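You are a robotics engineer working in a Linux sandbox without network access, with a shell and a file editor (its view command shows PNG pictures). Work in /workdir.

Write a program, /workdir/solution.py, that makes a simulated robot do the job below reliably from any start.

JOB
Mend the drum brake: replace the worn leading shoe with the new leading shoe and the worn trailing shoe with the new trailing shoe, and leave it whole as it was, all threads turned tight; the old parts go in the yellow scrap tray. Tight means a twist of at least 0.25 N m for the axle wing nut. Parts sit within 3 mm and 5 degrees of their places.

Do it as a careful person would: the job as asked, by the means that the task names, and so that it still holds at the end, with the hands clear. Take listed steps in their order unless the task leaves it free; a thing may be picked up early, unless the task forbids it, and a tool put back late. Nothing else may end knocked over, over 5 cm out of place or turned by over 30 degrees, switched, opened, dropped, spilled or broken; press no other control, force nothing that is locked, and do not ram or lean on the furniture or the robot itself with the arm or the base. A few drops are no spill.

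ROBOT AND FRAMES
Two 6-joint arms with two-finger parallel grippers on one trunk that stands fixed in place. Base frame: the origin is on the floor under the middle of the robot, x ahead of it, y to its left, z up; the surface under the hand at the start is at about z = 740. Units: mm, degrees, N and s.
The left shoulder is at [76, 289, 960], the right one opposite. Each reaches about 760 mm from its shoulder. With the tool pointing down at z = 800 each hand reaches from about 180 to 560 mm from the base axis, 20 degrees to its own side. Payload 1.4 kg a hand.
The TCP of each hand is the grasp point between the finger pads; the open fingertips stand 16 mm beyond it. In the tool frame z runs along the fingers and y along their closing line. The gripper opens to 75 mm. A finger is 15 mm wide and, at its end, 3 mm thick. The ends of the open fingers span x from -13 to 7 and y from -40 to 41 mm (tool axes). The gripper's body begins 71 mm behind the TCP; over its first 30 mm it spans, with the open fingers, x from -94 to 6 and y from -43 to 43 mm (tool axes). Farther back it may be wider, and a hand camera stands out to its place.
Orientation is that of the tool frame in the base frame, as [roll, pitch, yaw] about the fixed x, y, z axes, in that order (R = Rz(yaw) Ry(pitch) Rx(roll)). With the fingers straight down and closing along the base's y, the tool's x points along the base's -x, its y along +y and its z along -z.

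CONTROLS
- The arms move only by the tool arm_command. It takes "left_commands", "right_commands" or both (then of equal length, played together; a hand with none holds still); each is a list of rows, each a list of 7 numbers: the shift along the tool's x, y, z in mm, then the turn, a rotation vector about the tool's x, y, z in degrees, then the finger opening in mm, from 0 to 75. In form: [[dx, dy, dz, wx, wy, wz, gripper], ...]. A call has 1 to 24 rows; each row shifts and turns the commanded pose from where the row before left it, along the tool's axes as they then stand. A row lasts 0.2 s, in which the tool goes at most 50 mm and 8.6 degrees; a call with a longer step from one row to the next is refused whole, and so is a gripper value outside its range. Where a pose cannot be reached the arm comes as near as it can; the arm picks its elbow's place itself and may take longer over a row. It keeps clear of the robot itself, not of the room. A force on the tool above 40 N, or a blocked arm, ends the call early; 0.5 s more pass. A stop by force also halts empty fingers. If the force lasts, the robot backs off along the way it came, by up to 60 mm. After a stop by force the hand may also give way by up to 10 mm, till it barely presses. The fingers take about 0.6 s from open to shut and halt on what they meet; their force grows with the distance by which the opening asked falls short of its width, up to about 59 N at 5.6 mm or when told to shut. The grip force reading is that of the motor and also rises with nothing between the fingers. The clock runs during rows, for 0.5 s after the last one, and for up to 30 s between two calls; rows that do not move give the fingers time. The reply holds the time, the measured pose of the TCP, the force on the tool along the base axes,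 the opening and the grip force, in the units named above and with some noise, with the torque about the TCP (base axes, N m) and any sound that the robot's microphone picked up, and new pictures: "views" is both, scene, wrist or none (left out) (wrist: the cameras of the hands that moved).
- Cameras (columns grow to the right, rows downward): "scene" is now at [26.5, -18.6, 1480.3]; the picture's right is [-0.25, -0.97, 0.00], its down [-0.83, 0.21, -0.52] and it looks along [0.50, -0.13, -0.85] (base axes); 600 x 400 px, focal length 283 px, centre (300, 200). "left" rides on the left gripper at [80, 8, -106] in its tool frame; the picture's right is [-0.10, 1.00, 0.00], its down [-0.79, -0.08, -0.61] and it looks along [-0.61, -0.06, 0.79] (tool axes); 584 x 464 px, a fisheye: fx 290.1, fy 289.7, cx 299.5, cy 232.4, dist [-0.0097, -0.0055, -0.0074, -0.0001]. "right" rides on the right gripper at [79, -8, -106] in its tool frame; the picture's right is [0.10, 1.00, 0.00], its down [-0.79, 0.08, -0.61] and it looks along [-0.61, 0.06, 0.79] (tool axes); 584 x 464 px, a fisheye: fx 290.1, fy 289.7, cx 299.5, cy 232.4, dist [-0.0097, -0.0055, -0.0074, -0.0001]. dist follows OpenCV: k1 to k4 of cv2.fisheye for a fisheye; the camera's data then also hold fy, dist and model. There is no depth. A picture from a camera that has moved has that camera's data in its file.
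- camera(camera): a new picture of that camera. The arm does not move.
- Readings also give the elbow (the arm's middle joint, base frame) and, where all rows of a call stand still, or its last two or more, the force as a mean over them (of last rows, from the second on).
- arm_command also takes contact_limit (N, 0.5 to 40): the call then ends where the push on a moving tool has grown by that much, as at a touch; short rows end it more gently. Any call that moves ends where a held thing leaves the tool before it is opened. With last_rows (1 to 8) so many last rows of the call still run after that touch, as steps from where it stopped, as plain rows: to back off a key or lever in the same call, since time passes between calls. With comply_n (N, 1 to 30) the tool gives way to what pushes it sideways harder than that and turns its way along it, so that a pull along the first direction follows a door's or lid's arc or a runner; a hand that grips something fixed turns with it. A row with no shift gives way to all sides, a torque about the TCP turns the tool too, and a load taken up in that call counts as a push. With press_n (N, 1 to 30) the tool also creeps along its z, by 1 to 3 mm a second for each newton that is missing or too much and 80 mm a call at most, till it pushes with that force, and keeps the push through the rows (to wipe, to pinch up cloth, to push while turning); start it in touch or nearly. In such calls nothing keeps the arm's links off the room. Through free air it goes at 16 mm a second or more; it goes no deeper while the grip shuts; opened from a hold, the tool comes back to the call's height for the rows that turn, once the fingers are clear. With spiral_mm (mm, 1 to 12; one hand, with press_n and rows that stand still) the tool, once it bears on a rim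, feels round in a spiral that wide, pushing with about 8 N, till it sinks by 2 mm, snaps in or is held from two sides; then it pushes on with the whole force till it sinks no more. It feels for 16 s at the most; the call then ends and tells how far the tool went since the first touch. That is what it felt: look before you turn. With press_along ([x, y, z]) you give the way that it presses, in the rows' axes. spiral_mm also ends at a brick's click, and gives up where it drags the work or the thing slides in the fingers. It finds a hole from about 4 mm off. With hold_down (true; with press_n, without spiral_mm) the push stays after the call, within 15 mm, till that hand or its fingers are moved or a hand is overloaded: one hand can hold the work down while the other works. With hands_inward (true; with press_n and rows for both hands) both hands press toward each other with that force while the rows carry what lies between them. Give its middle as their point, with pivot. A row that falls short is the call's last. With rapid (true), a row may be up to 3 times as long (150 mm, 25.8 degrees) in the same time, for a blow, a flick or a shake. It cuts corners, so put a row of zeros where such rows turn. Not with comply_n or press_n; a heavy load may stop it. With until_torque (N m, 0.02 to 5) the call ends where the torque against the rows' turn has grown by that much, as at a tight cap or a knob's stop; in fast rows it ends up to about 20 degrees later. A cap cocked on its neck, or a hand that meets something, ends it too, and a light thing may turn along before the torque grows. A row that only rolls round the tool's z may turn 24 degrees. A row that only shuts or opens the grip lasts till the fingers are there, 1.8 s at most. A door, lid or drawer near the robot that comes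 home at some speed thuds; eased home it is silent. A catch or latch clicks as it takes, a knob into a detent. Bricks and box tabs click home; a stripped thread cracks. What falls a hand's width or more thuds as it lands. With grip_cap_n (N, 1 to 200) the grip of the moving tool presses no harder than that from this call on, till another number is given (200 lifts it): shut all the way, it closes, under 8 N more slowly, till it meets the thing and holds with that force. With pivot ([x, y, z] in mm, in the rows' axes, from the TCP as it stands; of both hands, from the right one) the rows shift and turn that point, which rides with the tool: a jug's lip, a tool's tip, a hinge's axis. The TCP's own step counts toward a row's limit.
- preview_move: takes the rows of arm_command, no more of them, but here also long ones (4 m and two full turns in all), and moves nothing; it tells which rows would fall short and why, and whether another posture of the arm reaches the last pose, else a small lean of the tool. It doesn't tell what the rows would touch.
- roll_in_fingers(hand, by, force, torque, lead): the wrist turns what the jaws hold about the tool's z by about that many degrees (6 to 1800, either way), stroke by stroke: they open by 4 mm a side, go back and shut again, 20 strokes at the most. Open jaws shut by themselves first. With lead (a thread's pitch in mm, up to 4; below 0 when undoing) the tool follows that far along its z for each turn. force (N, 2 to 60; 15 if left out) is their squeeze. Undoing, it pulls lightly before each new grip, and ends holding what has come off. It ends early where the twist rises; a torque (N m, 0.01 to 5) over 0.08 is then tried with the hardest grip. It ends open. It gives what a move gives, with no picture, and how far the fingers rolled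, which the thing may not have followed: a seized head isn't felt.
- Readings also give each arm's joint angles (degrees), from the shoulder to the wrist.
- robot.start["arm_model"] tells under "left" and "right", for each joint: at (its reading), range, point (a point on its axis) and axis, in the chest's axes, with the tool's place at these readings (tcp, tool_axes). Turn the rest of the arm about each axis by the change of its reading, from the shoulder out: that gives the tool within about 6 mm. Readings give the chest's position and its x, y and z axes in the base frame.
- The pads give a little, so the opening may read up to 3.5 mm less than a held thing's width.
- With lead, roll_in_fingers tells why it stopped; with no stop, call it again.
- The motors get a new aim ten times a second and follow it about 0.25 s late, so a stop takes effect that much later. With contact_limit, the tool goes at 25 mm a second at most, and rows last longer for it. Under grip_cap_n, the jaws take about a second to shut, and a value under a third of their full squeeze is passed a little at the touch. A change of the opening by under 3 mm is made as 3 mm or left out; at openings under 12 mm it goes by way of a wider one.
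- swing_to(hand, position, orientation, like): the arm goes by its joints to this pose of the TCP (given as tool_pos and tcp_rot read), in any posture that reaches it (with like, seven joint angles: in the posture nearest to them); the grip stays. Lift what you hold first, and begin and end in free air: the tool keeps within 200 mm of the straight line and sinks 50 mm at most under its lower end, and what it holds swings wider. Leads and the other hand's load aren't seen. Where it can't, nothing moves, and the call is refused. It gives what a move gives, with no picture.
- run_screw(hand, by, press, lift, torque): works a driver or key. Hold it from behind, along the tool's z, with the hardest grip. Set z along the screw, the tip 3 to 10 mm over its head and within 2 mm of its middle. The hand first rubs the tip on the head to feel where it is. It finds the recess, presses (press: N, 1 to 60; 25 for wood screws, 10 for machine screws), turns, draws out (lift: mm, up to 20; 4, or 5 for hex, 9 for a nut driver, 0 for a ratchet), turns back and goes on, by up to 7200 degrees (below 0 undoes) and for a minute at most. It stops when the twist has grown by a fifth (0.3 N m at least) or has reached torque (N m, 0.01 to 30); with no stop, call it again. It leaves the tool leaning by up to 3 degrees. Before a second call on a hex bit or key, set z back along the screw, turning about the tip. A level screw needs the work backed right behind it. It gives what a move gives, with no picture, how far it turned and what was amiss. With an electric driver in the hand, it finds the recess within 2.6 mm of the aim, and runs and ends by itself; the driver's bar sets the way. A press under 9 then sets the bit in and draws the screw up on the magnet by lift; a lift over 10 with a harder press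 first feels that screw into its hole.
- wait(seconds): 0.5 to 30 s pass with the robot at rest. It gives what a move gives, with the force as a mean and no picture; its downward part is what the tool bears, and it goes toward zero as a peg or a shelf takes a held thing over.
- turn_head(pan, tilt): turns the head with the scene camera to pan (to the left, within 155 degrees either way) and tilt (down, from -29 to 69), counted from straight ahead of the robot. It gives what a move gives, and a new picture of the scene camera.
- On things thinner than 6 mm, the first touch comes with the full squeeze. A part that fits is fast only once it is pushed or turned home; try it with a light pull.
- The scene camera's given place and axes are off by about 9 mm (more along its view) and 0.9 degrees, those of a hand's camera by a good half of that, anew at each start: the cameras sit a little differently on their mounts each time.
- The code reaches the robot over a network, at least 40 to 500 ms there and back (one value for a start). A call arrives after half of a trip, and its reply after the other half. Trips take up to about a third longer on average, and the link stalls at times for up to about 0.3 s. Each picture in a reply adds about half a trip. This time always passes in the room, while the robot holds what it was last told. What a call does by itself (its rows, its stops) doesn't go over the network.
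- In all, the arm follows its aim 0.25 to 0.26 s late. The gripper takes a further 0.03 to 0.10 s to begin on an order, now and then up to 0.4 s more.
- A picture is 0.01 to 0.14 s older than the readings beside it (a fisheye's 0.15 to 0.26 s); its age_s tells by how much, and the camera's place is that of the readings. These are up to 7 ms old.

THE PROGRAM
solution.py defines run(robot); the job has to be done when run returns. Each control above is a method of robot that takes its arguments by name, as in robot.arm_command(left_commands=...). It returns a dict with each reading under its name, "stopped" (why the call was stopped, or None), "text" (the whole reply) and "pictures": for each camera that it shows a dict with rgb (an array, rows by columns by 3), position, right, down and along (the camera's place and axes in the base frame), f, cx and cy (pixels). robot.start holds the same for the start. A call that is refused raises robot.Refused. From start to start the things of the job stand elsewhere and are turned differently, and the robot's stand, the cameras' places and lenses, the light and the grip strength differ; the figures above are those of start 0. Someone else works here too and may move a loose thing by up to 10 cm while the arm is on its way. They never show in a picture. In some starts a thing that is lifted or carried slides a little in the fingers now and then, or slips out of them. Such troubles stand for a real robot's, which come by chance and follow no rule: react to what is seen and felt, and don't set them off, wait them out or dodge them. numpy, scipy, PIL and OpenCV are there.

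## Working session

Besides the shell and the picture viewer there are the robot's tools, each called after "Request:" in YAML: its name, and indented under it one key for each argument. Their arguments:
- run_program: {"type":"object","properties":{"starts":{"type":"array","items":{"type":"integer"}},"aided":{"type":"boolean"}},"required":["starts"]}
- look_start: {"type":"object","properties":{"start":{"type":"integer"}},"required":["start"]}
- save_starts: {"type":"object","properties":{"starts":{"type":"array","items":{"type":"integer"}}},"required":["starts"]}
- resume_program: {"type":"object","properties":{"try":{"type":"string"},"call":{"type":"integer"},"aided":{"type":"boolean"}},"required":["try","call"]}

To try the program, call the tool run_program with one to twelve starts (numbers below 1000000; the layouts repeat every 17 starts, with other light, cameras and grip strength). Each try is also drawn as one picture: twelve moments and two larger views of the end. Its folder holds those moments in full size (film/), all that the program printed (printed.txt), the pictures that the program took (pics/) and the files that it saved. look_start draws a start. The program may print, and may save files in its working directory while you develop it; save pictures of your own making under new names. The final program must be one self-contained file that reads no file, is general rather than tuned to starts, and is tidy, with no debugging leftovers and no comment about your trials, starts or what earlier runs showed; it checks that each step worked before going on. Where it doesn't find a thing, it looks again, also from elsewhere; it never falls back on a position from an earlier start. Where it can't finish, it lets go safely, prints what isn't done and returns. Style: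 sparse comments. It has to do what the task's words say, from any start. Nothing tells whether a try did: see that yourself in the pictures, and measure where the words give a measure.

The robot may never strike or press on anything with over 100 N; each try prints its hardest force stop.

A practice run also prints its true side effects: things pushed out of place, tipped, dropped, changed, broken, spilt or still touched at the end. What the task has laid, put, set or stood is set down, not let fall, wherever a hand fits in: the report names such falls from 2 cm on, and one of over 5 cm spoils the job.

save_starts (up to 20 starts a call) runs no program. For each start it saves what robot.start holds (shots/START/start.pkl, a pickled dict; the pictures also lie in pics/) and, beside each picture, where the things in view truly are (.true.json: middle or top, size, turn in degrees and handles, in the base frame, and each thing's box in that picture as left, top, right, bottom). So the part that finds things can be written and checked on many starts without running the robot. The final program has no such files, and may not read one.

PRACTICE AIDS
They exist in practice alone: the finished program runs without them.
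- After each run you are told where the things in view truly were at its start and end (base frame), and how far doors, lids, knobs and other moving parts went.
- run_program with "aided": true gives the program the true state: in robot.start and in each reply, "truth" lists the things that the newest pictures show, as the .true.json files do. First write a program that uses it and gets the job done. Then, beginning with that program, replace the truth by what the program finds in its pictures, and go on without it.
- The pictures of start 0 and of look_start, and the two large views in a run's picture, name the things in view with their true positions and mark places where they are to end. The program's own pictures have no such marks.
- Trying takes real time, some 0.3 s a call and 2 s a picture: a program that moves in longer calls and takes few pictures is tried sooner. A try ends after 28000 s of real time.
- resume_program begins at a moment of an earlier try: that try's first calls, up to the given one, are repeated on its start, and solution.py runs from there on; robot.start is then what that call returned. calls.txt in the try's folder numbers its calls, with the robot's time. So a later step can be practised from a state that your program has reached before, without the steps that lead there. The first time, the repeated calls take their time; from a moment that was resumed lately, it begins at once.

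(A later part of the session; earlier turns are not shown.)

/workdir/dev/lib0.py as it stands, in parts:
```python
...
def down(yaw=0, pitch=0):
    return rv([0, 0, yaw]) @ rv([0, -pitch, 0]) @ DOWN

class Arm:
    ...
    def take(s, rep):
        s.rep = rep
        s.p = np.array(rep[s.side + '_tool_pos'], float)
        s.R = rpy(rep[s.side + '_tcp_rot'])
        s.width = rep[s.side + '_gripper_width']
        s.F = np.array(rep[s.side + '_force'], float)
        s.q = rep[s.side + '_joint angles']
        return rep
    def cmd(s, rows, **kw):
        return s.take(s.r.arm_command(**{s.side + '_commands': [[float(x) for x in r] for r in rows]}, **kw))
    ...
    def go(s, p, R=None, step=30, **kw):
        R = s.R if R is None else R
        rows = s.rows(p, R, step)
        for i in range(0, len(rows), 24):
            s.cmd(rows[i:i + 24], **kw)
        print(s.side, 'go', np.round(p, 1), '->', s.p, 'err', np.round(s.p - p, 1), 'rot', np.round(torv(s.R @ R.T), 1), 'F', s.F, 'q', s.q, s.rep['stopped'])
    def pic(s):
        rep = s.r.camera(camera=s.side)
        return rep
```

```bash
cd /workdir; ls runs/003_start1 runs/003_start1/pics | head -80; head -c 3500 runs/003_start1/printed.txt; cat runs/003_start1/calls.txt | head
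```

```text
runs/003_start1:
calls.txt
film
film.png
pics
printed.txt
solution.py

runs/003_start1/pics:
000_left.json
000_left.png
000_right.json
000_right.png
000_scene.json
000_scene.png
005_left.json
005_left.png
007_left.json
007_left.png
009_left.json
009_left.png
011_left.json
011_left.png
014_left.json
014_left.png
016_left.json
016_left.png
018_left.json
018_left.png
020_left.json
020_left.png
023_left.json
023_left.png
025_left.json
025_left.png
027_left.json
027_left.png
030_left.json
030_left.png
032_left.json
032_left.png
034_left.json
034_left.png
037_left.json
037_left.png
039_scene.json
039_scene.png
dict_keys(['stopped', 'text', 't', 'left_tool_pos', 'left_tcp_rot', 'left_force', 'left_moment', 'left_gripper_width', 'left_grip_force', 'left_joint angles', 'left_elbow', 'right_tool_pos', 'right_tcp_rot', 'right_force', 'right_moment', 'right_gripper_width', 'right_grip_force', 'right_joint angles', 'right_elbow', 'chest position', 'chest axes', 'head pan, tilt', 'truth', 'pictures', 'arm_model'])
[{'name': 'brake back plate', 'centre': [521.0, 19.0, 798.0], 'size': [160.0, 150.0, 116.0], 'yaw': -84.0, 'tilt': 0, 'foot_top_z': [740.0, 856.0]}, {'name': 'new leading shoe', 'centre': [475.0, 196.0, 758.0], 'size': [51.0, 91.0, 18.0], 'yaw': -90.0, 'tilt': 0, 'foot_top_z': [749.0, 767.0]}, {'name': 'new trailing shoe', 'centre': [475.0, 278.0, 758.0], 'size': [51.0, 91.0, 18.0], 'yaw': 90.0, 'tilt': 180, 'foot_top_z': [749.0, 767.0]}, {'name': 'brake drum', 'centre': [521.0, 19.0, 807.0], 'size': [128.0, 128.0, 60.0], 'yaw': -84.0, 'tilt': 0, 'foot_top_z': [777.0, 837.0]}, {'name': 'axle wing nut', 'centre': [521.0, 19.0, 849.0], 'size': [48.0, 19.0, 24.0], 'yaw': -84.0, 'tilt': 0, 'foot_top_z': [837.0, 861.0]}, {'name': 'tray', 'top': [480.0, -281.0, 744.0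], 'size': [194.0, 154.0], 'yaw': -68.0}, {'name': 'yellow scrap tray', 'centre': [480.0, -281.0, 757.0], 'size': [200.0, 160.0, 35.0], 'yaw': -68.0, 'tilt': 0, 'foot_top_z': [740.0, 775.0]}, {'name': 'brake parts board', 'centre': [545.0, 292.0, 749.0], 'size': [300.0, 300.0, 19.0], 'yaw': -90.0, 'tilt': 0, 'foot_top_z': [740.0, 759.0]}]
right go [ 330 -330 1000] -> [ 329.3 -329.9 1002.7] err [-0.7  0.1  2.7] rot [-0.3 -0.1 -0.2] F [-3.  -0.1 -2.5] q [-5.3, 9.3, 0.0, 89.2, 81.3, 90.2, -5.1] None
t: 3.1
left_tool_pos: [306.9, 130.1, 967.3]
left_tcp_rot: [-179.7, -0.1, 179.9]
left_force: [-0.5, -0.9, -0.3]
left_mean force: [0.08, -0.18, -0.38]
left_moment: [-0.01, 0.0, -0.02]
left_gripper_width: 75.1
left_grip_force: 0.0
left_joint angles: [30.2, 14.2, 0.0, 91.4, 74.4, 89.7, 30.1]
left_elbow: [133.1, 256.8, 1216.1]
right_tool_pos: [329.7, -329.7, 1002.6]
right_tcp_rot: [-179.7, 0.3, 179.8]
right_force: [-0.2, -0.7, -1.4]
right_mean force: [-1.01, 0.15, -0.32]
right_moment: [-0.03, 0.0, -0.01]
right_gripper_width: 75.1
right_grip_force: 0.0
right_joint angles: [-5.3, 9.3, 0.0, 89.2, 81.2, 90.2, -5.1]
right_elbow: [123.0, -306.3, 1220.9]
left joints allow a turn about the tool's z of: [160.0, -90.0]
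chest position: [0.0, 0.0, 960.1]
chest axes: [[1.0, 0.0, 0.0], [0.0, 1.0, 0.0], [0.0, 0.0, 1.0]]
head pan, tilt: [0.9, 56.7]
left go [ 450  100 1000] -> [447.1 100.5 997.8] err [-2.9  0.5 -2.2] rot [-0.1  0.7  0. ] F [-0.9  0.   0. ] q [33.4, 9.6, 0.0, 97.7, 33.6, 112.5, 25.3] None
taken
dict_keys(['stopped', 'text', 'taken', 'truth', 'pictures'])
left go [ 560  130 1020] -> [ 561.4  129.2 1028.5] err [ 1.4 -0.8  8.5] rot [-0.  -0.6  0. ] F [-1.8  1.3 -0.5] q [25.5, 14.2, 0.0, 104.3, -7.2, 113.9, 9.0] None
left go [ 620  130 1020] -> [ 617.5  131.2 1017. ] err [-2.5  1.2 -3. ] rot [ 0.2 -0.1  0.4] F [-0.4 -0.5  1.1] q [22.6, 24.8, 0.0, 96.7, -15.3, 112.2, 6.0] None
left go [ 620   30 1020] -> [ 622.    30.2 1020.5] err [2.  0.2 0.5] rot [ 0.1 -0.  -0.3] F [-2.7  3.6 -1.8] q [33.1, 35.8, 0.0, 78.5, -6.5, 121.5, 9.4] None
left go [ 620  -70 1020] -> [ 618.7  -70.1 1020.7] err [-1.3 -0.1  0.7] rot [ 0.1  0.1 -0.4] F [-5.5  4.  -2.1] q [42.0, 52.7, 0.0, 48.4, 8.8, 129.9, 13.0] None
left go [620 -70 930] -> [619.5 -71.4 929.1] err [-0.5 -1.4 -0.9] rot [-0.2 -0.3  0.2] F [-4.3  4.3 -0.2] q [41.1, 1 2.1 s arm_command
2 3.1 s arm_command
3 5.1 s arm_command
4 5.2 s camera
5 6.6 s arm_command
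6 6.7 s camera
7 7.7 s arm_command
8 7.8 s camera
9 9.2 s arm_command
10 9.3 s camera
```

View /workdir/runs/003_start1/film.png

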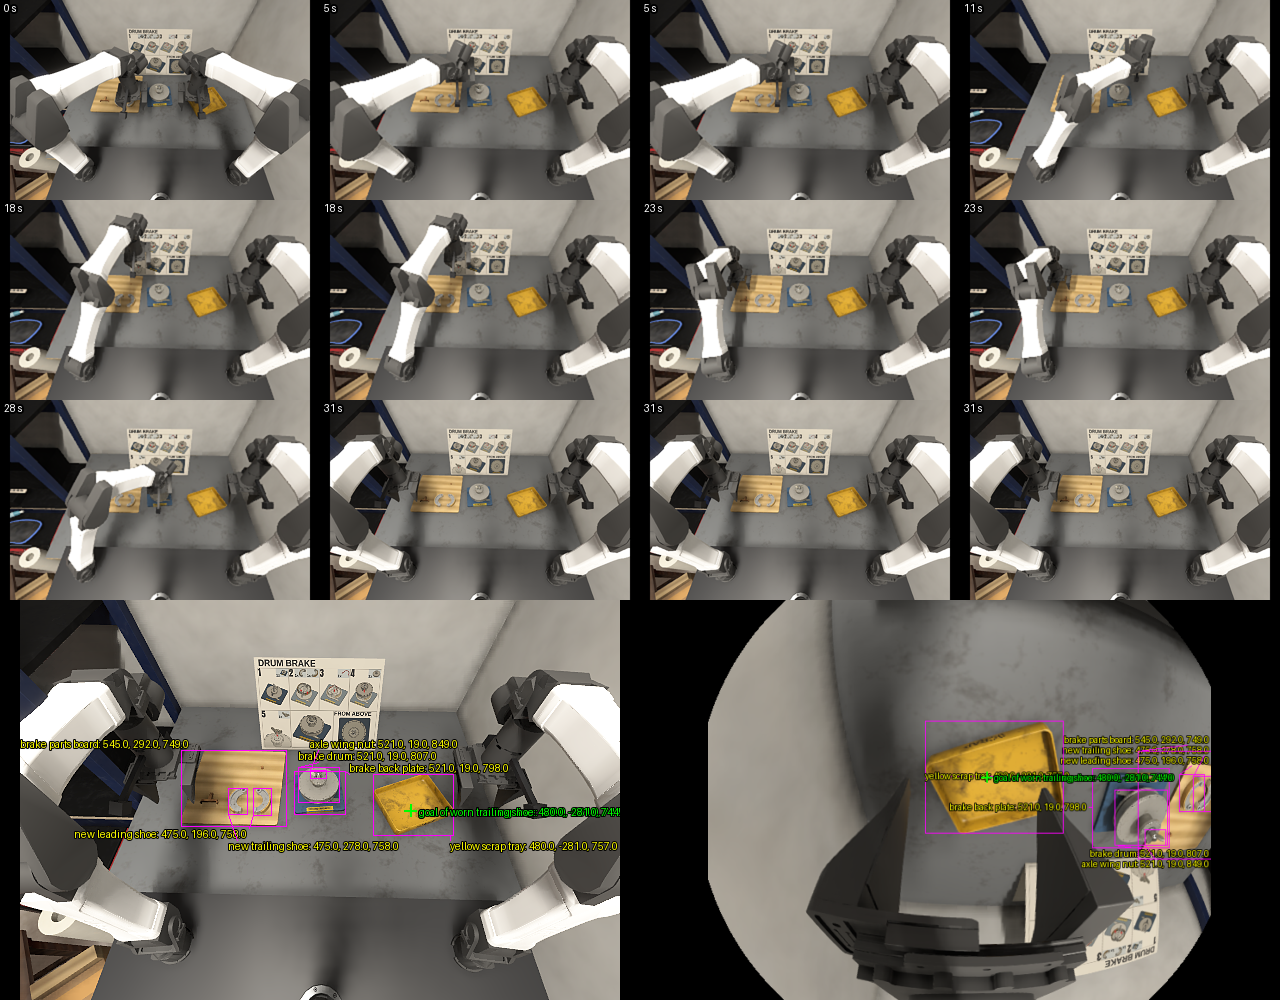

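```bash
cd /workdir; cat > dev/mont.py <<'EOF'
import sys, cv2, numpy as np
# mont.py out cols scale rot files...
out, cols, sc, rot = sys.argv[1], int(sys.argv[2]), float(sys.argv[3]), int(sys.argv[4])
ims=[]
for f in sys.argv[5:]:
    crop=None
    if '@' in f: f,crop=f.split('@'); crop=[int(x) for x in crop.split(',')]
    im=cv2.imread(f)
    if crop: im=im[crop[1]:crop[3],crop[0]:crop[2]]
    if rot: im=im[::-1,::-1]
    im=cv2.resize(im,None,fx=sc,fy=sc,interpolation=cv2.INTER_CUBIC if sc>1 else cv2.INTER_AREA)
    cv2.putText(im,'/'.join(f.split('/')[-3::2])[-28:],(4,14),0,0.45,(0,255,255),1)
    ims.append(im)
H=max(i.shape[0] for i in ims);W=max(i.shape[1] for i in ims)
ims=[cv2.copyMakeBorder(i,0,H-i.shape[0],0,W-i.shape[1],0) for i in ims]
while len(ims)%cols: ims.append(ims[0]*0)
cv2.imwrite(out,np.vstack([np.hstack(ims[i:i+cols]) for i in range(0,len(ims),cols)]))
EOF
P=runs/003_start1/pics; python3 dev/mont.py /tmp/m.png 3 1.1 1 $P/{009,011,014,016,018,020}_left.png;  python3 dev/mont.py /tmp/m2.png 3 1.1 1 $P/{025,027,030,032,034,037}_left.png
```

```text
(no output)
```

View /tmp/m.png

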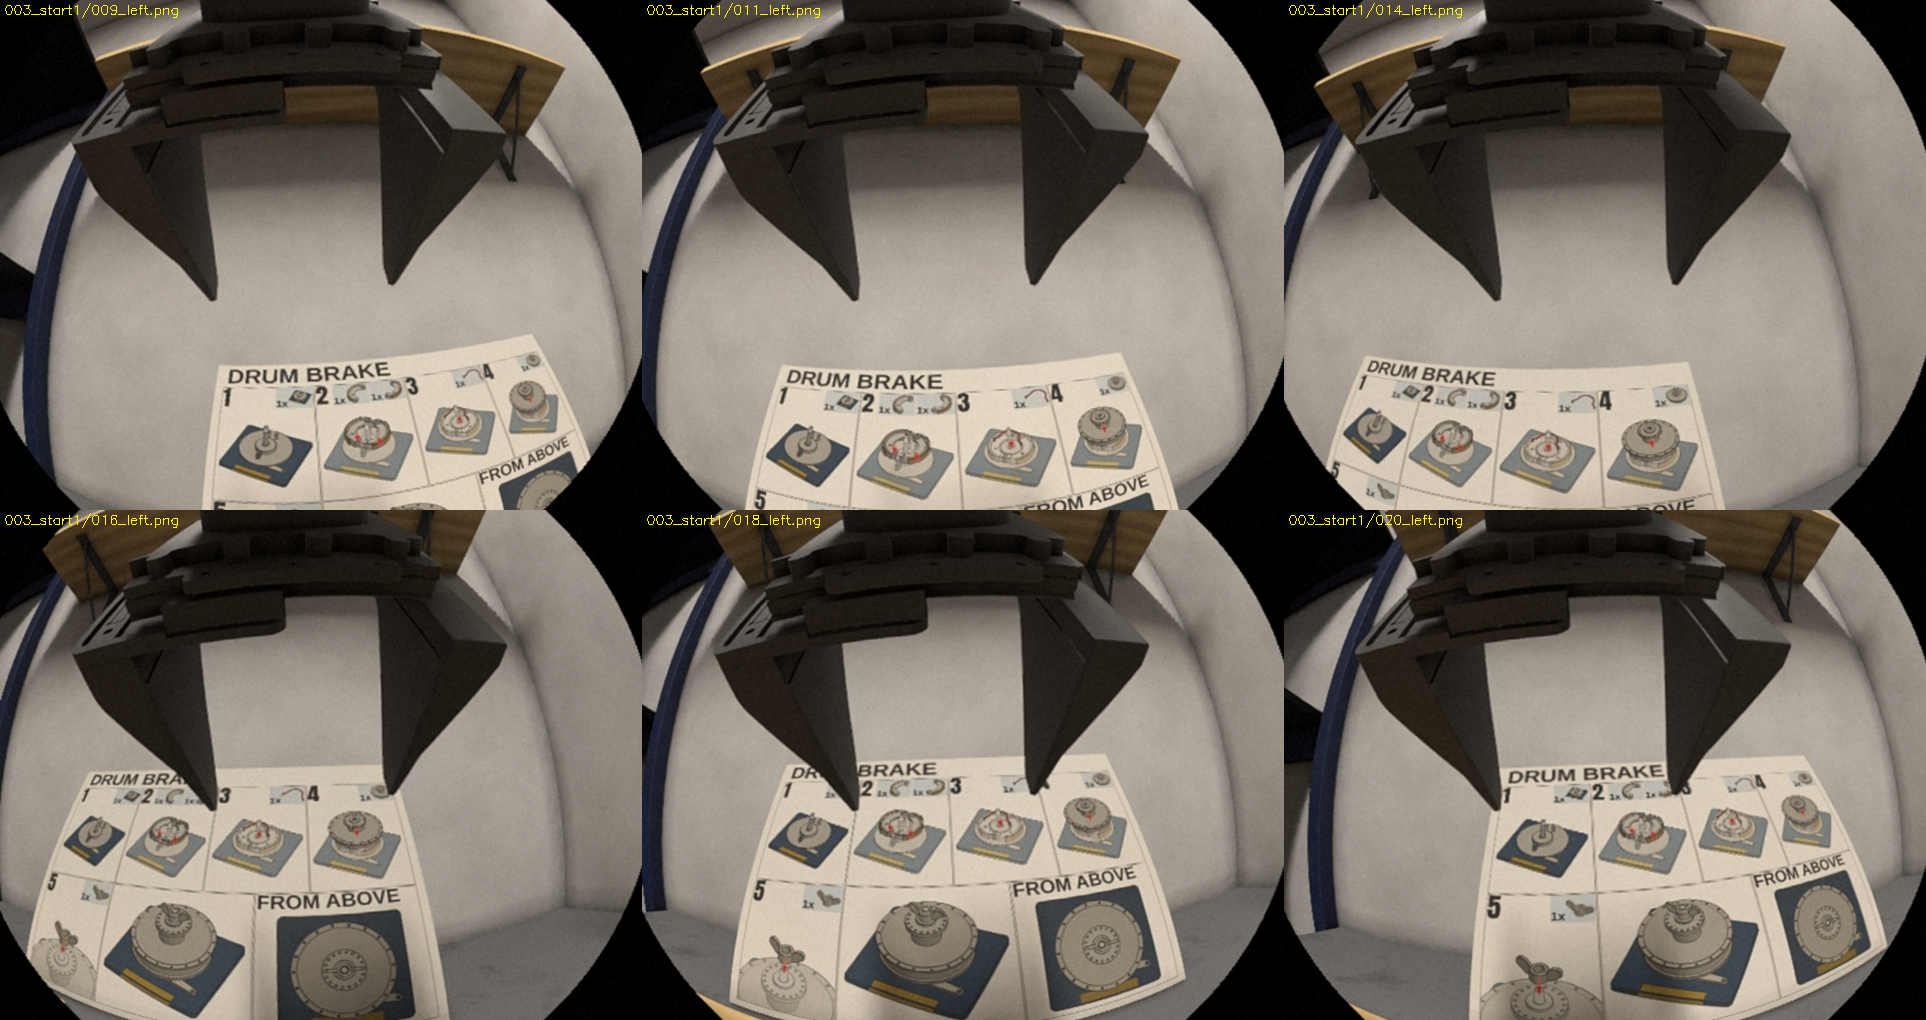

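View /tmp/m2.png

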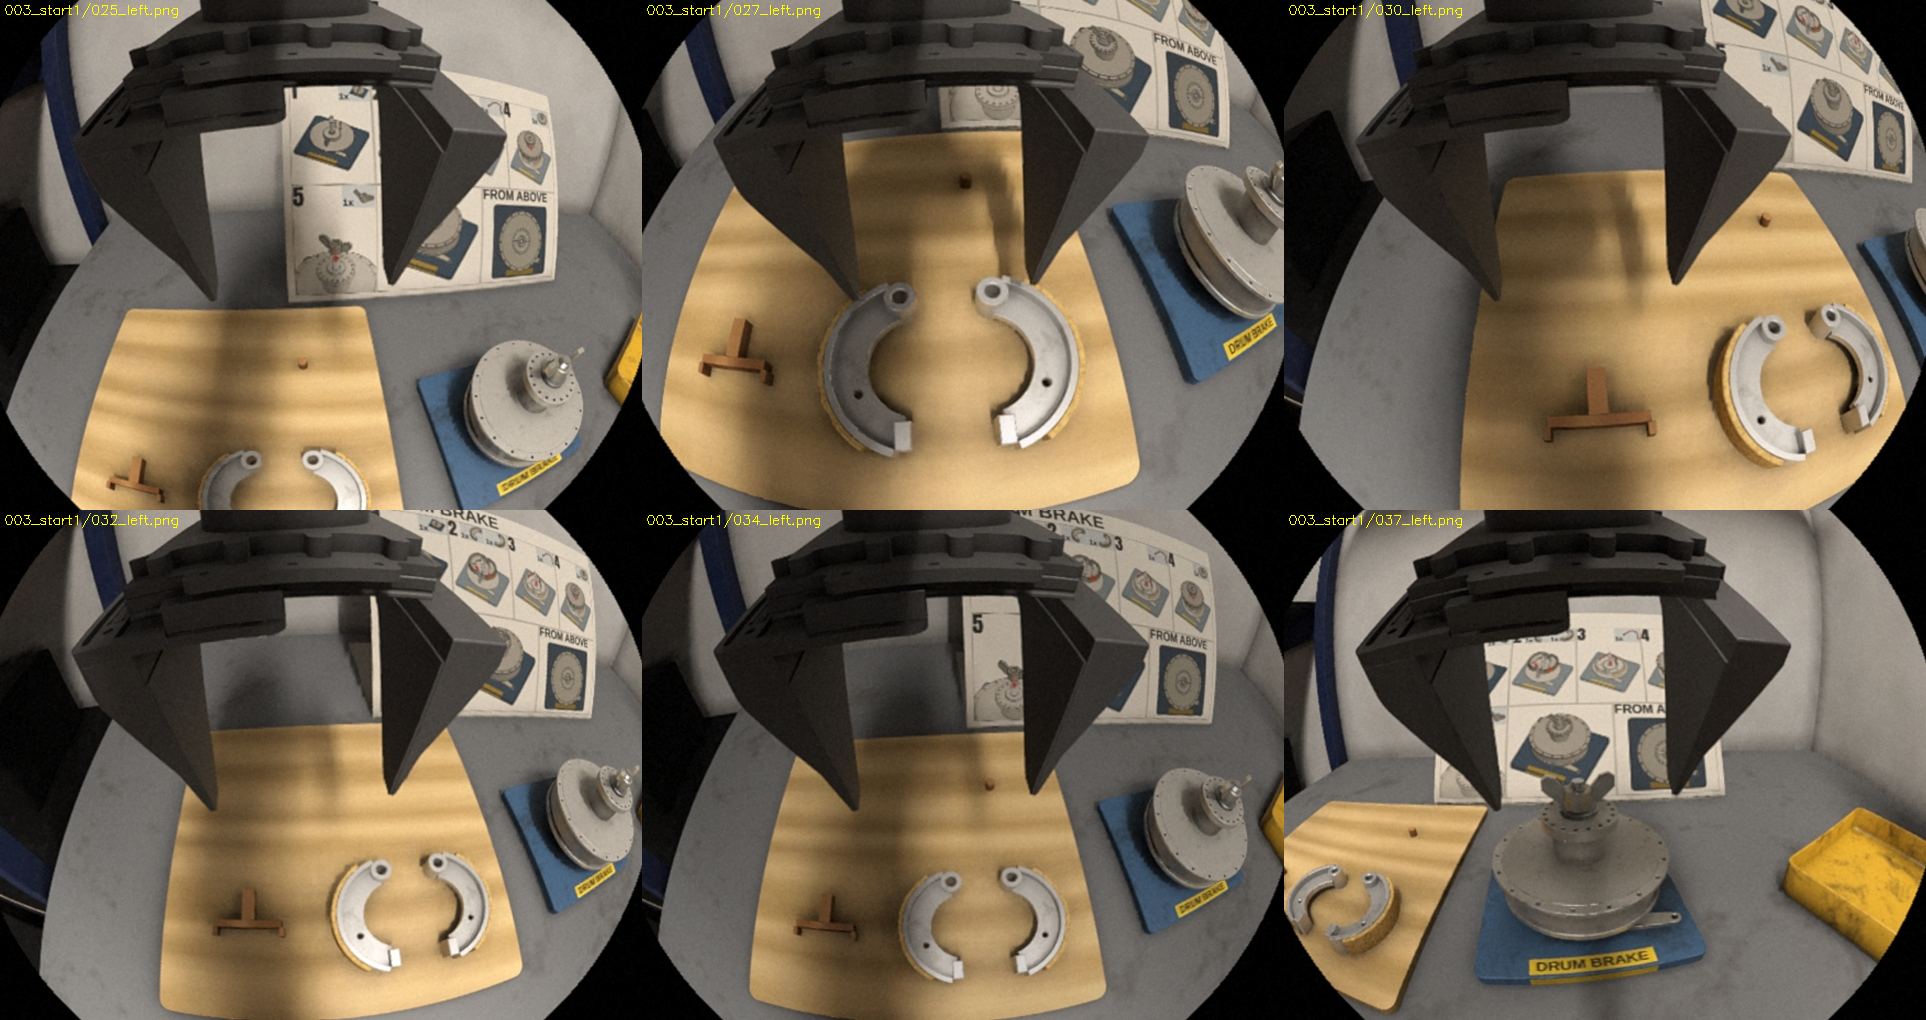

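```bash
cd /workdir; P=runs/003_start1/pics; python3 dev/mont.py /tmp/m.png 2 3 1 $P/018_left.png@60,0,400,240 $P/037_left.png@170,20,510,260 $P/027_left.png@150,30,490,270 $P/030_left.png@20,0,360,240; cat $P/027_left.json
```

```text
{"position": [441.4, 246.3, 930.1], "right": [0.105, 0.9945, 0.0001], "down": [0.7903, -0.0834, 0.6071], "along": [0.6038, -0.0637, -0.7947], "f": 290.1, "cx": 299.5, "cy": 232.4, "fy": 289.7, "dist": [-0.0097, -0.0055, -0.0074, -0.0001], "model": "fisheye", "age_s": 0.239}
```

View /tmp/m.png

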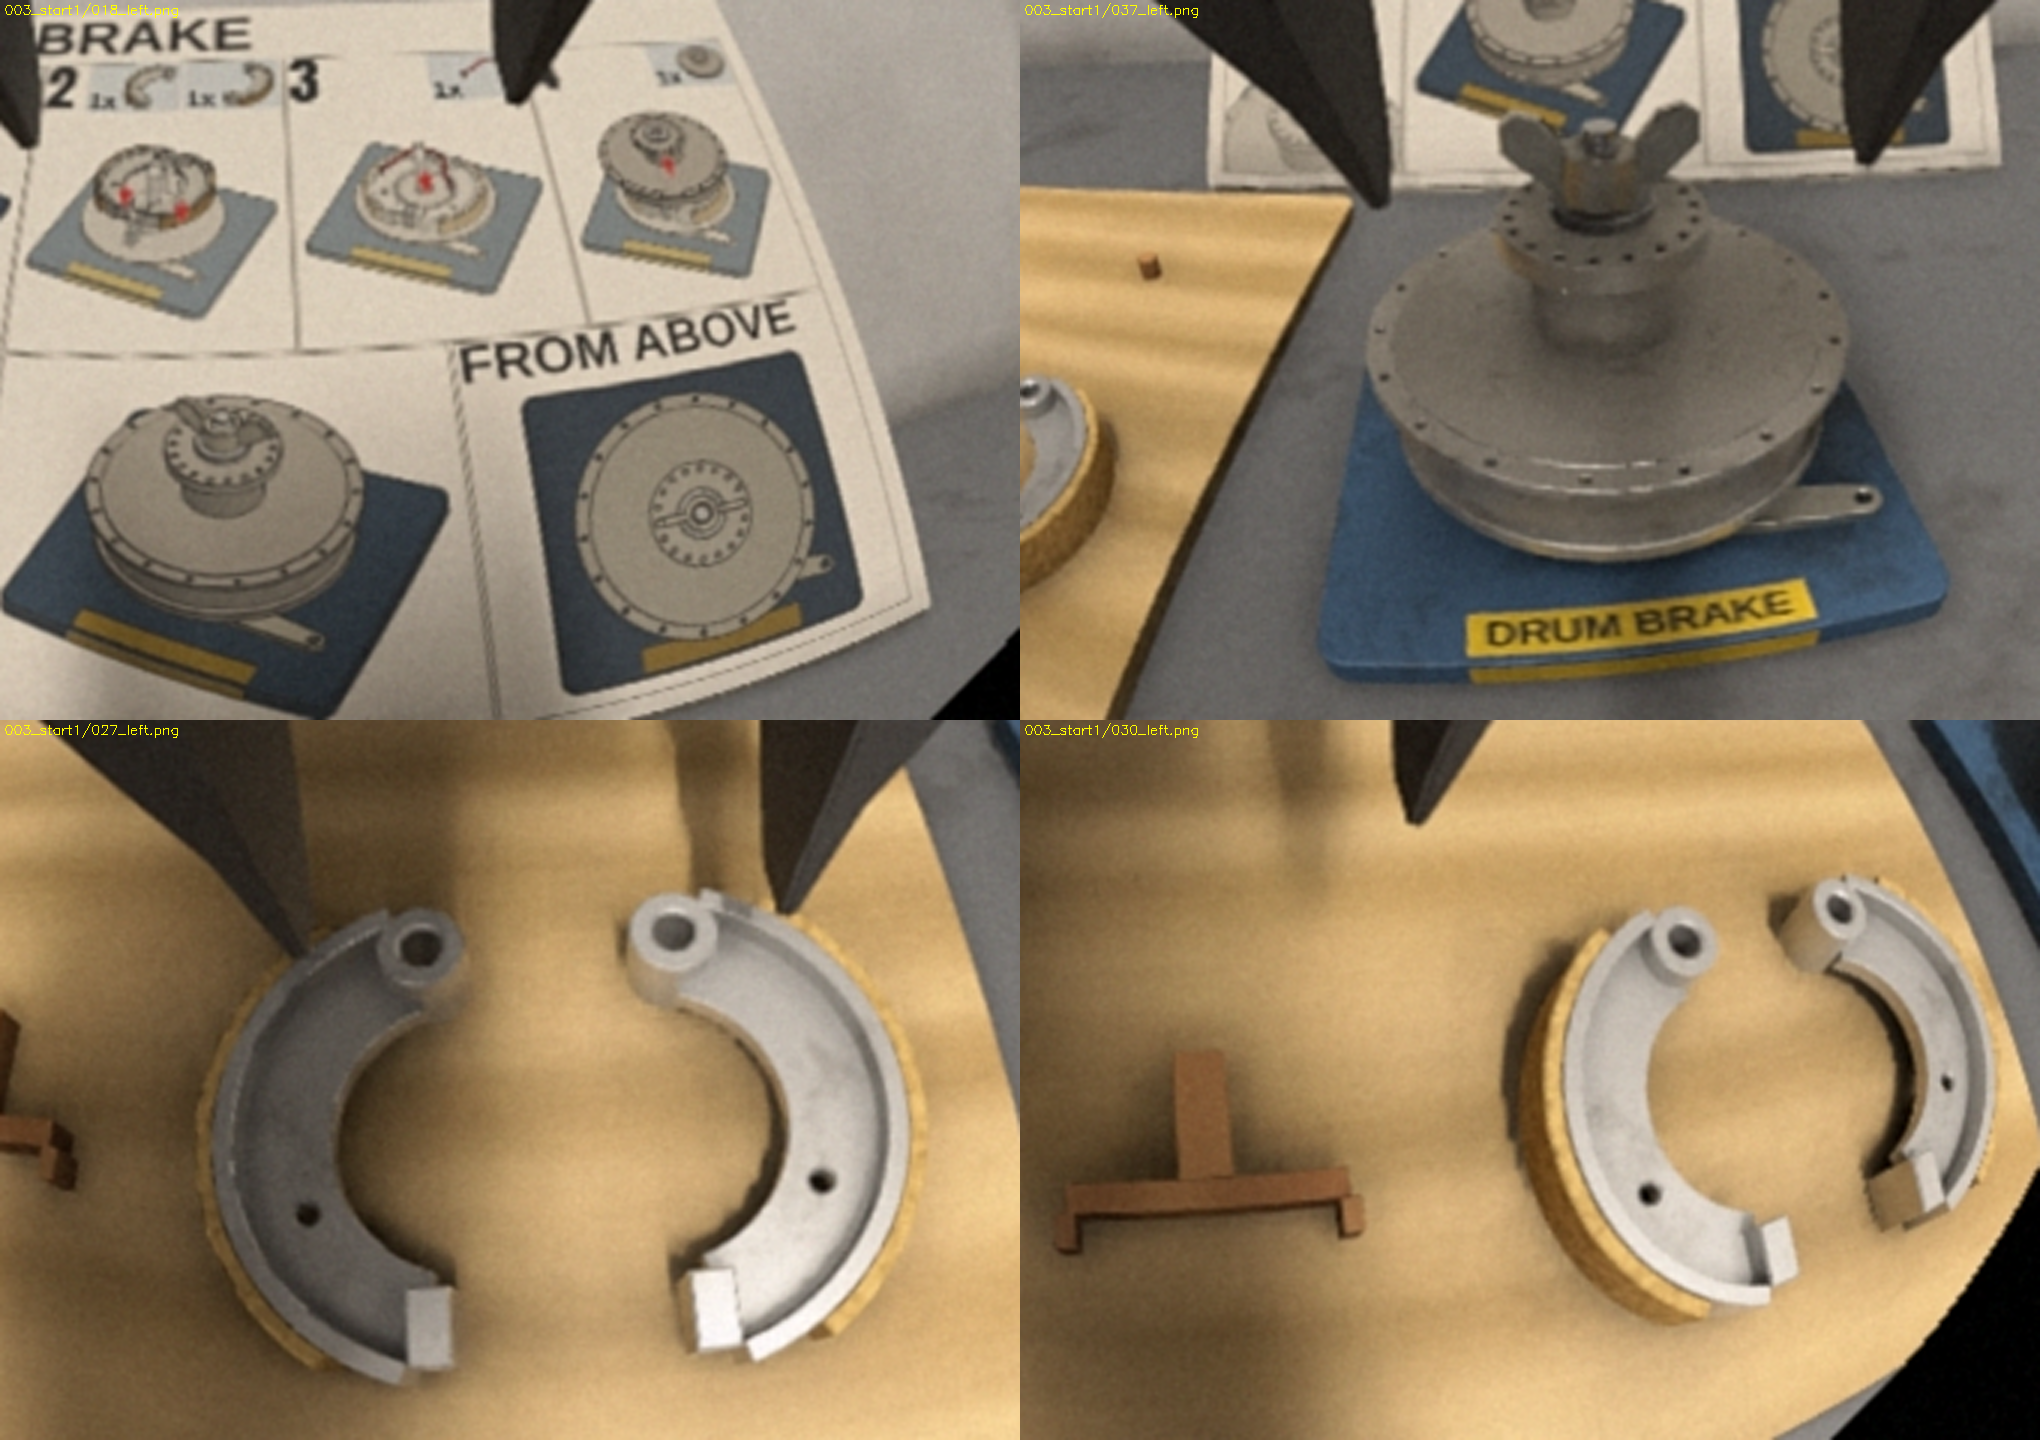

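```bash
cd /workdir; cat > dev/geo.py <<'EOF'
import numpy as np, cv2, json, pickle
from scipy.spatial.transform import Rotation as Rot
def rpy(a): return Rot.from_euler('xyz', a, degrees=True).as_matrix()
def rv(v): return Rot.from_rotvec(np.asarray(v, float), degrees=True).as_matrix()
def torv(R): return Rot.from_matrix(R).as_rotvec(degrees=True)
class Cam:
    def __init__(s, d, rgb=None):
        s.p=np.array(d['position'],float); R=np.array([d['right'],d['down'],d['along']],float).T
        u,_,v=np.linalg.svd(R); s.R=u@v
        s.f=np.array([d['f'],d.get('fy',d['f'])]); s.c=np.array([d['cx'],d['cy']]); s.k=np.array(d['dist']) if 'dist' in d else None
        s.rgb=d.get('rgb',rgb)
    def pc(s,Q):
        if s.k is None: return Q[...,:2]/Q[...,2:]*s.f+s.c
        r=np.hypot(Q[...,0],Q[...,1])+1e-9; t=np.arctan2(r,Q[...,2]); t2=t*t
        td=t*(1+t2*(s.k[0]+t2*(s.k[1]+t2*(s.k[2]+t2*s.k[3]))))
        return Q[...,:2]*(td/r)[...,None]*s.f+s.c
    def proj(s,P): return s.pc((np.asarray(P,float)-s.p)@s.R)
    def rayc(s,uv):
        m=(np.asarray(uv,float)-s.c)/s.f
        if s.k is None:
            d=np.concatenate([m,np.ones_like(m[...,:1])],-1); return d/np.linalg.norm(d,axis=-1,keepdims=True)
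        td=np.linalg.norm(m,axis=-1)+1e-9; t=td.copy()
        for _ in range(12):
            t2=t*t; t=td/(1+t2*(s.k[0]+t2*(s.k[1]+t2*(s.k[2]+t2*s.k[3]))))
        return np.concatenate([m*(np.sin(t)/td)[...,None],np.cos(t)[...,None]],-1)
    def ray(s,uv): return s.rayc(uv)@s.R.T
    def hit(s,uv,z):
        d=s.ray(uv); return s.p+d*((z-s.p[2])/d[...,2])[...,None]
    def ortho(s,c,z,half,res=0.25):
        g=np.arange(-half,half,res); X,Y=np.meshgrid(c[0]-g,c[1]-g,indexing='ij')
        uv=s.proj(np.stack([X,Y,X*0+z],-1)).astype(np.float32)
        return cv2.remap(s.rgb,uv[...,0],uv[...,1],cv2.INTER_CUBIC)
def load(path):
    return Cam(json.load(open(path.replace('.png','.json'))),cv2.imread(path)[...,::-1].copy())
def save(path,rgb): cv2.imwrite(path,np.ascontiguousarray(rgb[...,::-1]))
EOF
cat > /tmp/a.py <<'EOF'
import sys; sys.path.insert(0,'/workdir/dev')
from geo import *
ims=[]
for n in ['025','027','030','032','034','037']:
    c=load(f'/workdir/runs/003_start1/pics/{n}_left.png')
    im=c.ortho([500,200],749,240,0.75)
    def px(p): return (int((200+240-p[1])/0.75),int((500+240-p[0])/0.75))
    cv2.rectangle(im,px((395,142)),px((695,442)),(255,0,0),1)
    cv2.rectangle(im,px((475-45.5,196-25.5)),px((475+45.5,196+25.5)),(255,0,0),1)
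    cv2.rectangle(im,px((475-45.5,278-25.5)),px((475+45.5,278+25.5)),(255,0,0),1)
    ims.append(im)
save('/tmp/m.png',np.vstack([np.hstack(ims[:3]),np.hstack(ims[3:])]))
EOF
python3 /tmp/a.py
python3 - <<'EOF'
import pickle,numpy as np,sys
sys.path.insert(0,'/workdir/dev')
from geo import *
np.set_printoptions(precision=2,suppress=True)
for s in range(17):
    d=pickle.load(open(f'/workdir/shots/{s}/start.pkl','rb'))
    o=[]
    for side in ['left','right']:
        c=Cam(d['pictures'][side]); R=rpy(d[side+'_tcp_rot']); p=np.array(d[side+'_tool_pos'])
        o+=[(c.p-p)@R, torv(R.T@c.R), c.f, c.c]
    print(s,*o, c.k, d['pictures']['scene']['f'], d['pictures']['scene']['position'])
EOF
```

```text
0 [  79.4     7.26 -106.56] [-28.53 -31.41  91.74] [290.1 289.7] [299.5 232.4] [  79.01   -8.11 -106.95] [-30.55 -27.74  81.07] [290.1 289.7] [299.5 232.4] [-0.01 -0.01 -0.01 -0.  ] 283.0 [  26.5  -18.6 1480.3]
1 [  79.49    8.   -107.27] [-28.42 -31.34  91.76] [290.1 289.7] [299.5 232.4] [  79.43   -7.38 -107.05] [-30.46 -27.64  81.05] [290.1 289.7] [299.5 232.4] [-0.01 -0.01 -0.01 -0.  ] 269.0 [  31.4    1.3 1482.8]
2 [  79.2     8.31 -106.81] [-28.45 -31.44  91.64] [290.1 289.7] [299.5 232.4] [  81.11   -7.43 -106.27] [-30.56 -27.73  80.95] [290.1 289.7] [299.5 232.4] [-0.01 -0.01 -0.01 -0.  ] 302.4 [  29.8    8.7 1481.7]
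3 [  79.06    7.93 -106.88] [-28.42 -31.36  91.83] [290.1 289.7] [299.5 232.4] [  78.84   -7.4  -107.12] [-30.54 -27.62  81.17] [290.1 289.7] [299.5 232.4] [-0.01 -0.01 -0.01 -0.  ] 271.9 [  30.5  -10.6 1482.7]
4 [  78.86    7.94 -106.99] [-28.36 -31.33  91.87] [290.1 289.7] [299.5 232.4] [  79.3    -7.49 -106.89] [-30.52 -27.66  81.14] [290.1 289.7] [299.5 232.4] [-0.01 -0.01 -0.01 -0.  ] 278.5 [  27.   -20.5 1481.3]
5 [  79.39    7.84 -106.9 ] [-28.35 -31.38  91.85] [290.1 289.7] [299.5 232.4] [  78.41   -7.77 -107.11] [-30.47 -27.69  81.14] [290.1 289.7] [299.5 232.4] [-0.01 -0.01 -0.01 -0.  ] 274.9 [  32.1    3.4 1483.8]
6 [  79.4     7.27 -106.67] [-28.4  -31.41  91.72] [290.1 289.7] [299.5 232.4] [  77.7    -7.73 -105.72] [-30.47 -27.79  81.06] [290.1 289.7] [299.5 232.4] [-0.01 -0.01 -0.01 -0.  ] 249.1 [  31.3   -0.4 1482.7]
7 [  79.13    7.61 -106.79] [-28.48 -31.3   91.78] [290.1 289.7] [299.5 232.4] [  78.99   -6.81 -106.86] [-30.6  -27.72  81.11] [290.1 289.7] [299.5 232.4] [-0.01 -0.01 -0.01 -0.  ] 260.7 [  32.4   -4.7 1484.2]
8 [  79.86    7.15 -107.14] [-28.45 -31.45  91.68] [290.1 289.7] [299.5 232.4] [  79.68   -8.56 -107.  ] [-30.52 -27.83  81.04] [290.1 289.7] [299.5 232.4] [-0.01 -0.01 -0.01 -0.  ] 265.8 [  27.5    9.6 1479.6]
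9 [  79.85    7.87 -107.13] [-28.39 -31.37  91.75] [290.1 289.7] [299.5 232.4] [  80.19   -7.78 -106.94] [-30.53 -27.72  81.08] [290.1 289.7] [299.5 232.4] [-0.01 -0.01 -0.01 -0.  ] 225.8 [  27.   -15.1 1480. ]
10 [  79.39    8.64 -107.21] [-28.41 -31.43  91.79] [290.1 289.7] [299.5 232.4] [  80.11   -7.37 -107.22] [-30.53 -27.8   81.15] [290.1 289.7] [299.5 232.4] [-0.01 -0.01 -0.01 -0.  ] 235.7 [  30.6   -6.7 1482.3]
11 [  79.21    7.3  -107.14] [-28.46 -31.41  91.79] [290.1 289.7] [299.5 232.4] [  78.83   -7.9  -107.08] [-30.63 -27.75  81.17] [290.1 289.7] [299.5 232.4] [-0.01 -0.01 -0.01 -0.  ] 272.9 [  31.1    9.6 1483.3]
12 [  80.09    7.87 -106.93] [-28.39 -31.5   91.73] [290.1 289.7] [299.5 232.4] [  79.94   -7.85 -106.57] [-30.48 -27.84  81.05] [290.1 289.7] [299.5 232.4] [-0.01 -0.01 -0.01 -0.  ] 258.0 [  40.8   12.5 1496. ]
13 [  79.95    8.1  -107.14] [-28.36 -31.44  91.76] [290.1 289.7] [299.5 232.4] [  80.17   -7.85 -106.95] [-30.49 -27.82  81.08] [290.1 289.7] [299.5 232.4] [-0.01 -0.01 -0.01 -0.  ] 262.8 [  33.9    0.4 1485.6]
14 [  79.53    7.45 -106.73] [-28.44 -31.51  91.84] [290.1 289.7] [299.5 232.4] [  78.73   -8.53 -107.22] [-30.51 -27.78  81.17] [290.1 289.7] [299.5 232.4] [-0.01 -0.01 -0.01 -0.  ] 244.2 [  28.7   -2.9 1480.2]
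15 [  79.06    7.79 -106.84] [-28.54 -31.39  91.75] [290.1 289.7] [299.5 232.4] [  79.21   -7.51 -106.85] [-30.69 -27.76  81.07] [290.1 289.7] [299.5 232.4] [-0.01 -0.01 -0.01 -0.  ] 262.2 [  35.9  -21.8 1491.6]
16 [  79.7     7.86 -107.07] [-28.41 -31.38  91.85] [290.1 289.7] [299.5 232.4] [  80.34   -8.2  -107.12] [-30.64 -27.77  81.25] [290.1 289.7] [299.5 232.4] [-0.01 -0.01 -0.01 -0.  ] 269.1 [  29.5   13.6 1482.2]
```

View /tmp/m.png

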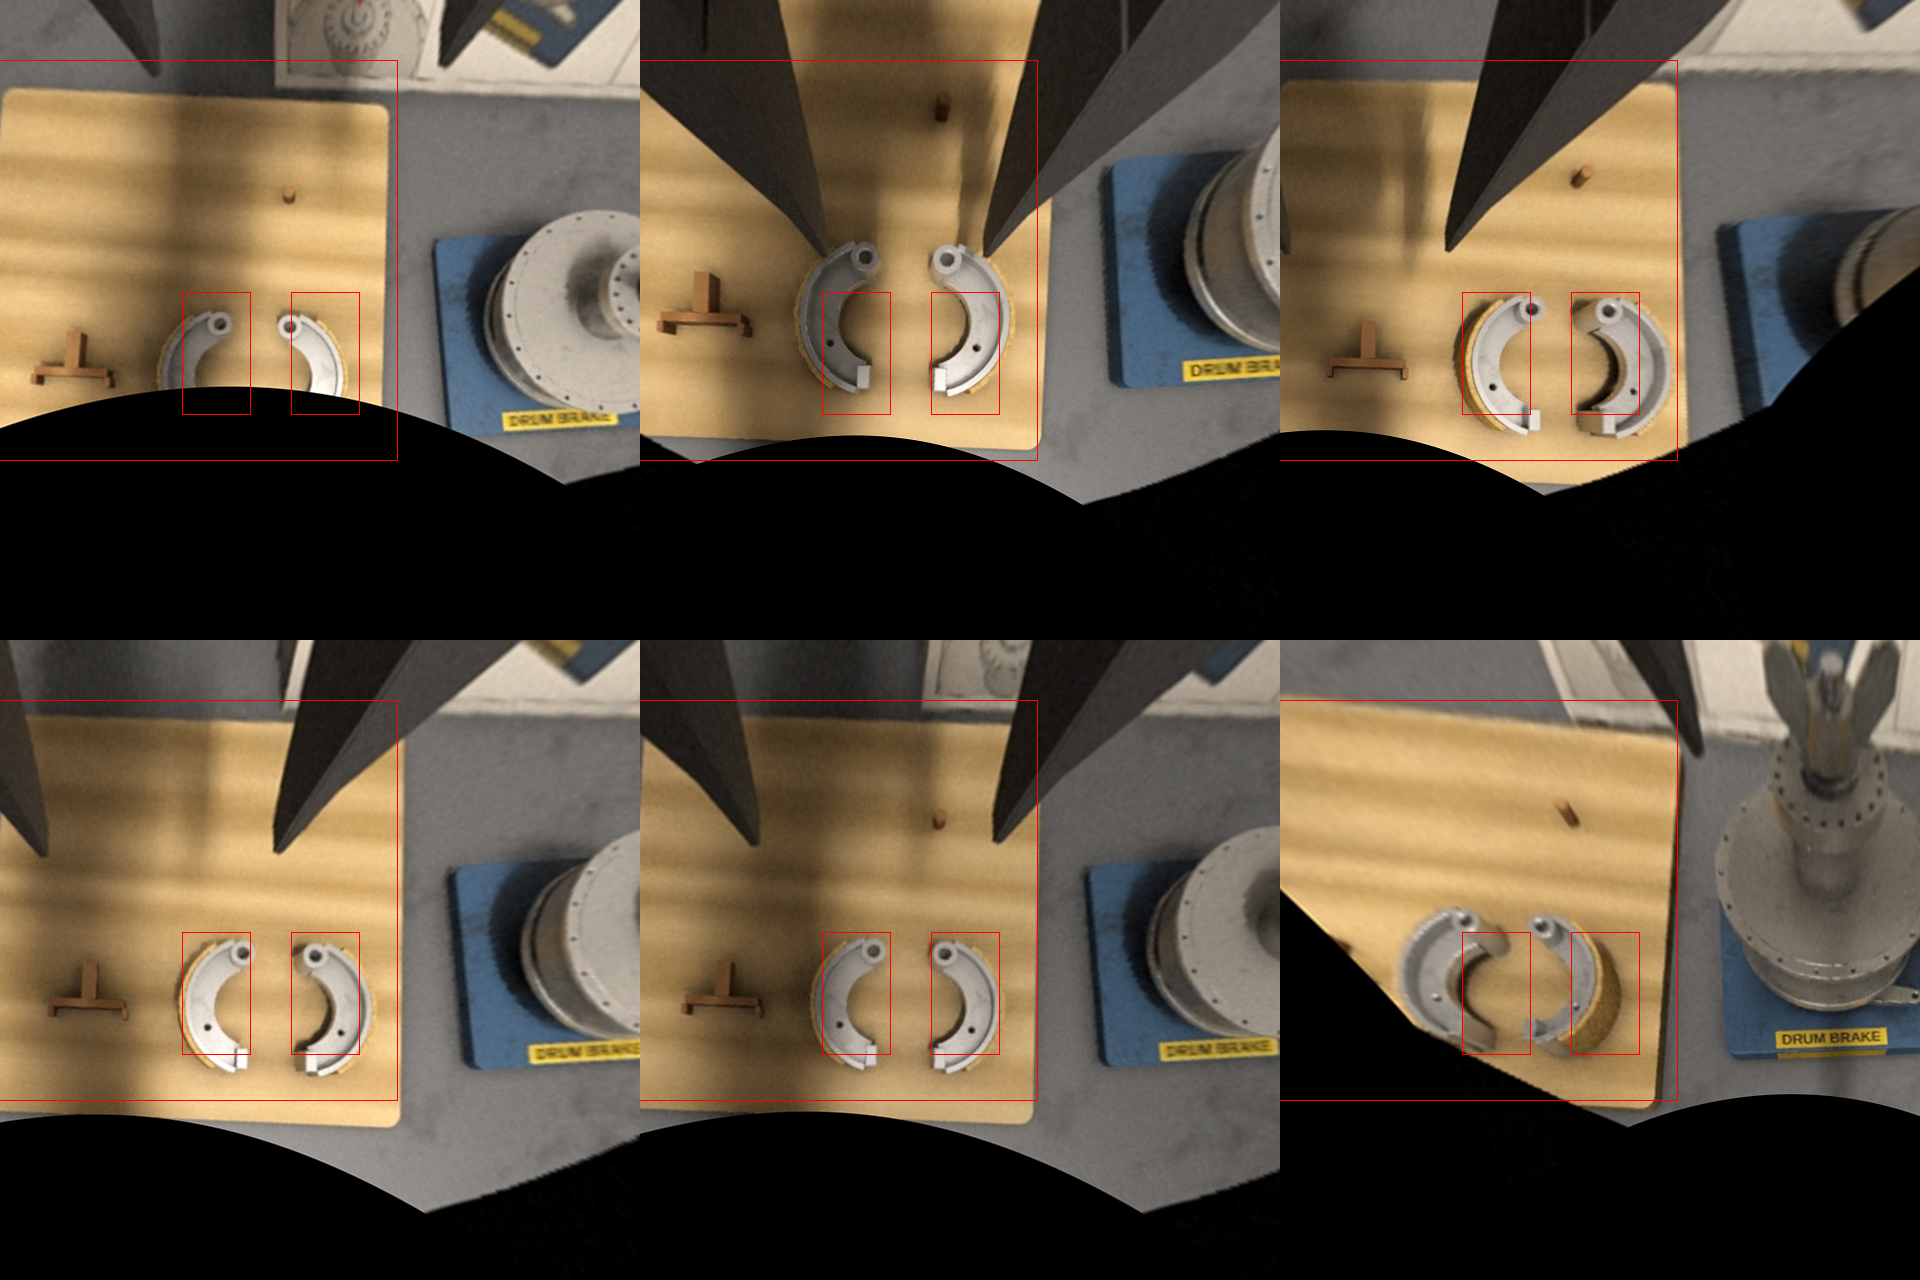

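```bash
cd /workdir; cat dev/lib0.py > solution.py; cat >> solution.py <<'EOF'

def run(robot):
    L, R = Arm(robot, 'left'), Arm(robot, 'right')
    R.go([330, -330, 1000], down(0))
    L.go([430, 100, 930], down(-28, 10))
    L.go([465, 78, 880], down(-28, 10))
    log = []
    def st(d, w=(0,0,0), pic=False):
        L.cmd([[*d, *w, 75]]); a = L.p.copy(); L.take(robot.wait(seconds=0.5))
        print(d, w, a, L.p, L.rep['left_tcp_rot'], L.q, L.F)
        if pic: L.pic()
    st([0,0,0], pic=True)
    for ax in range(3):
        for sg, n in ((1, 8), (-1, 12), (1, 4)):
            for i in range(n):
                d = [0, 0, 0]; d[ax] = 1.5 * sg
                st(d, pic=(ax == 1 and i % 2 == 1))
    for sg, n in ((1, 6), (-1, 10), (1, 4)):
        for i in range(n):
            st([0,0,0], [0,0,sg*1.0], pic=i % 2 == 1)
    L.go([400, 120, 930], down(-28, 10))
    for g in (50, 25, 10, 0):
        L.cmd([[0,0,0,0,0,0,g]]*3); print(g, L.width, L.p, L.rep['left_grip_force']); L.pic()
    print(L.rep['text'])
    print(robot.preview_move(left_commands=[[-150,0,0,0,0,0,75]]))
EOF
```

```text
(no output)
```

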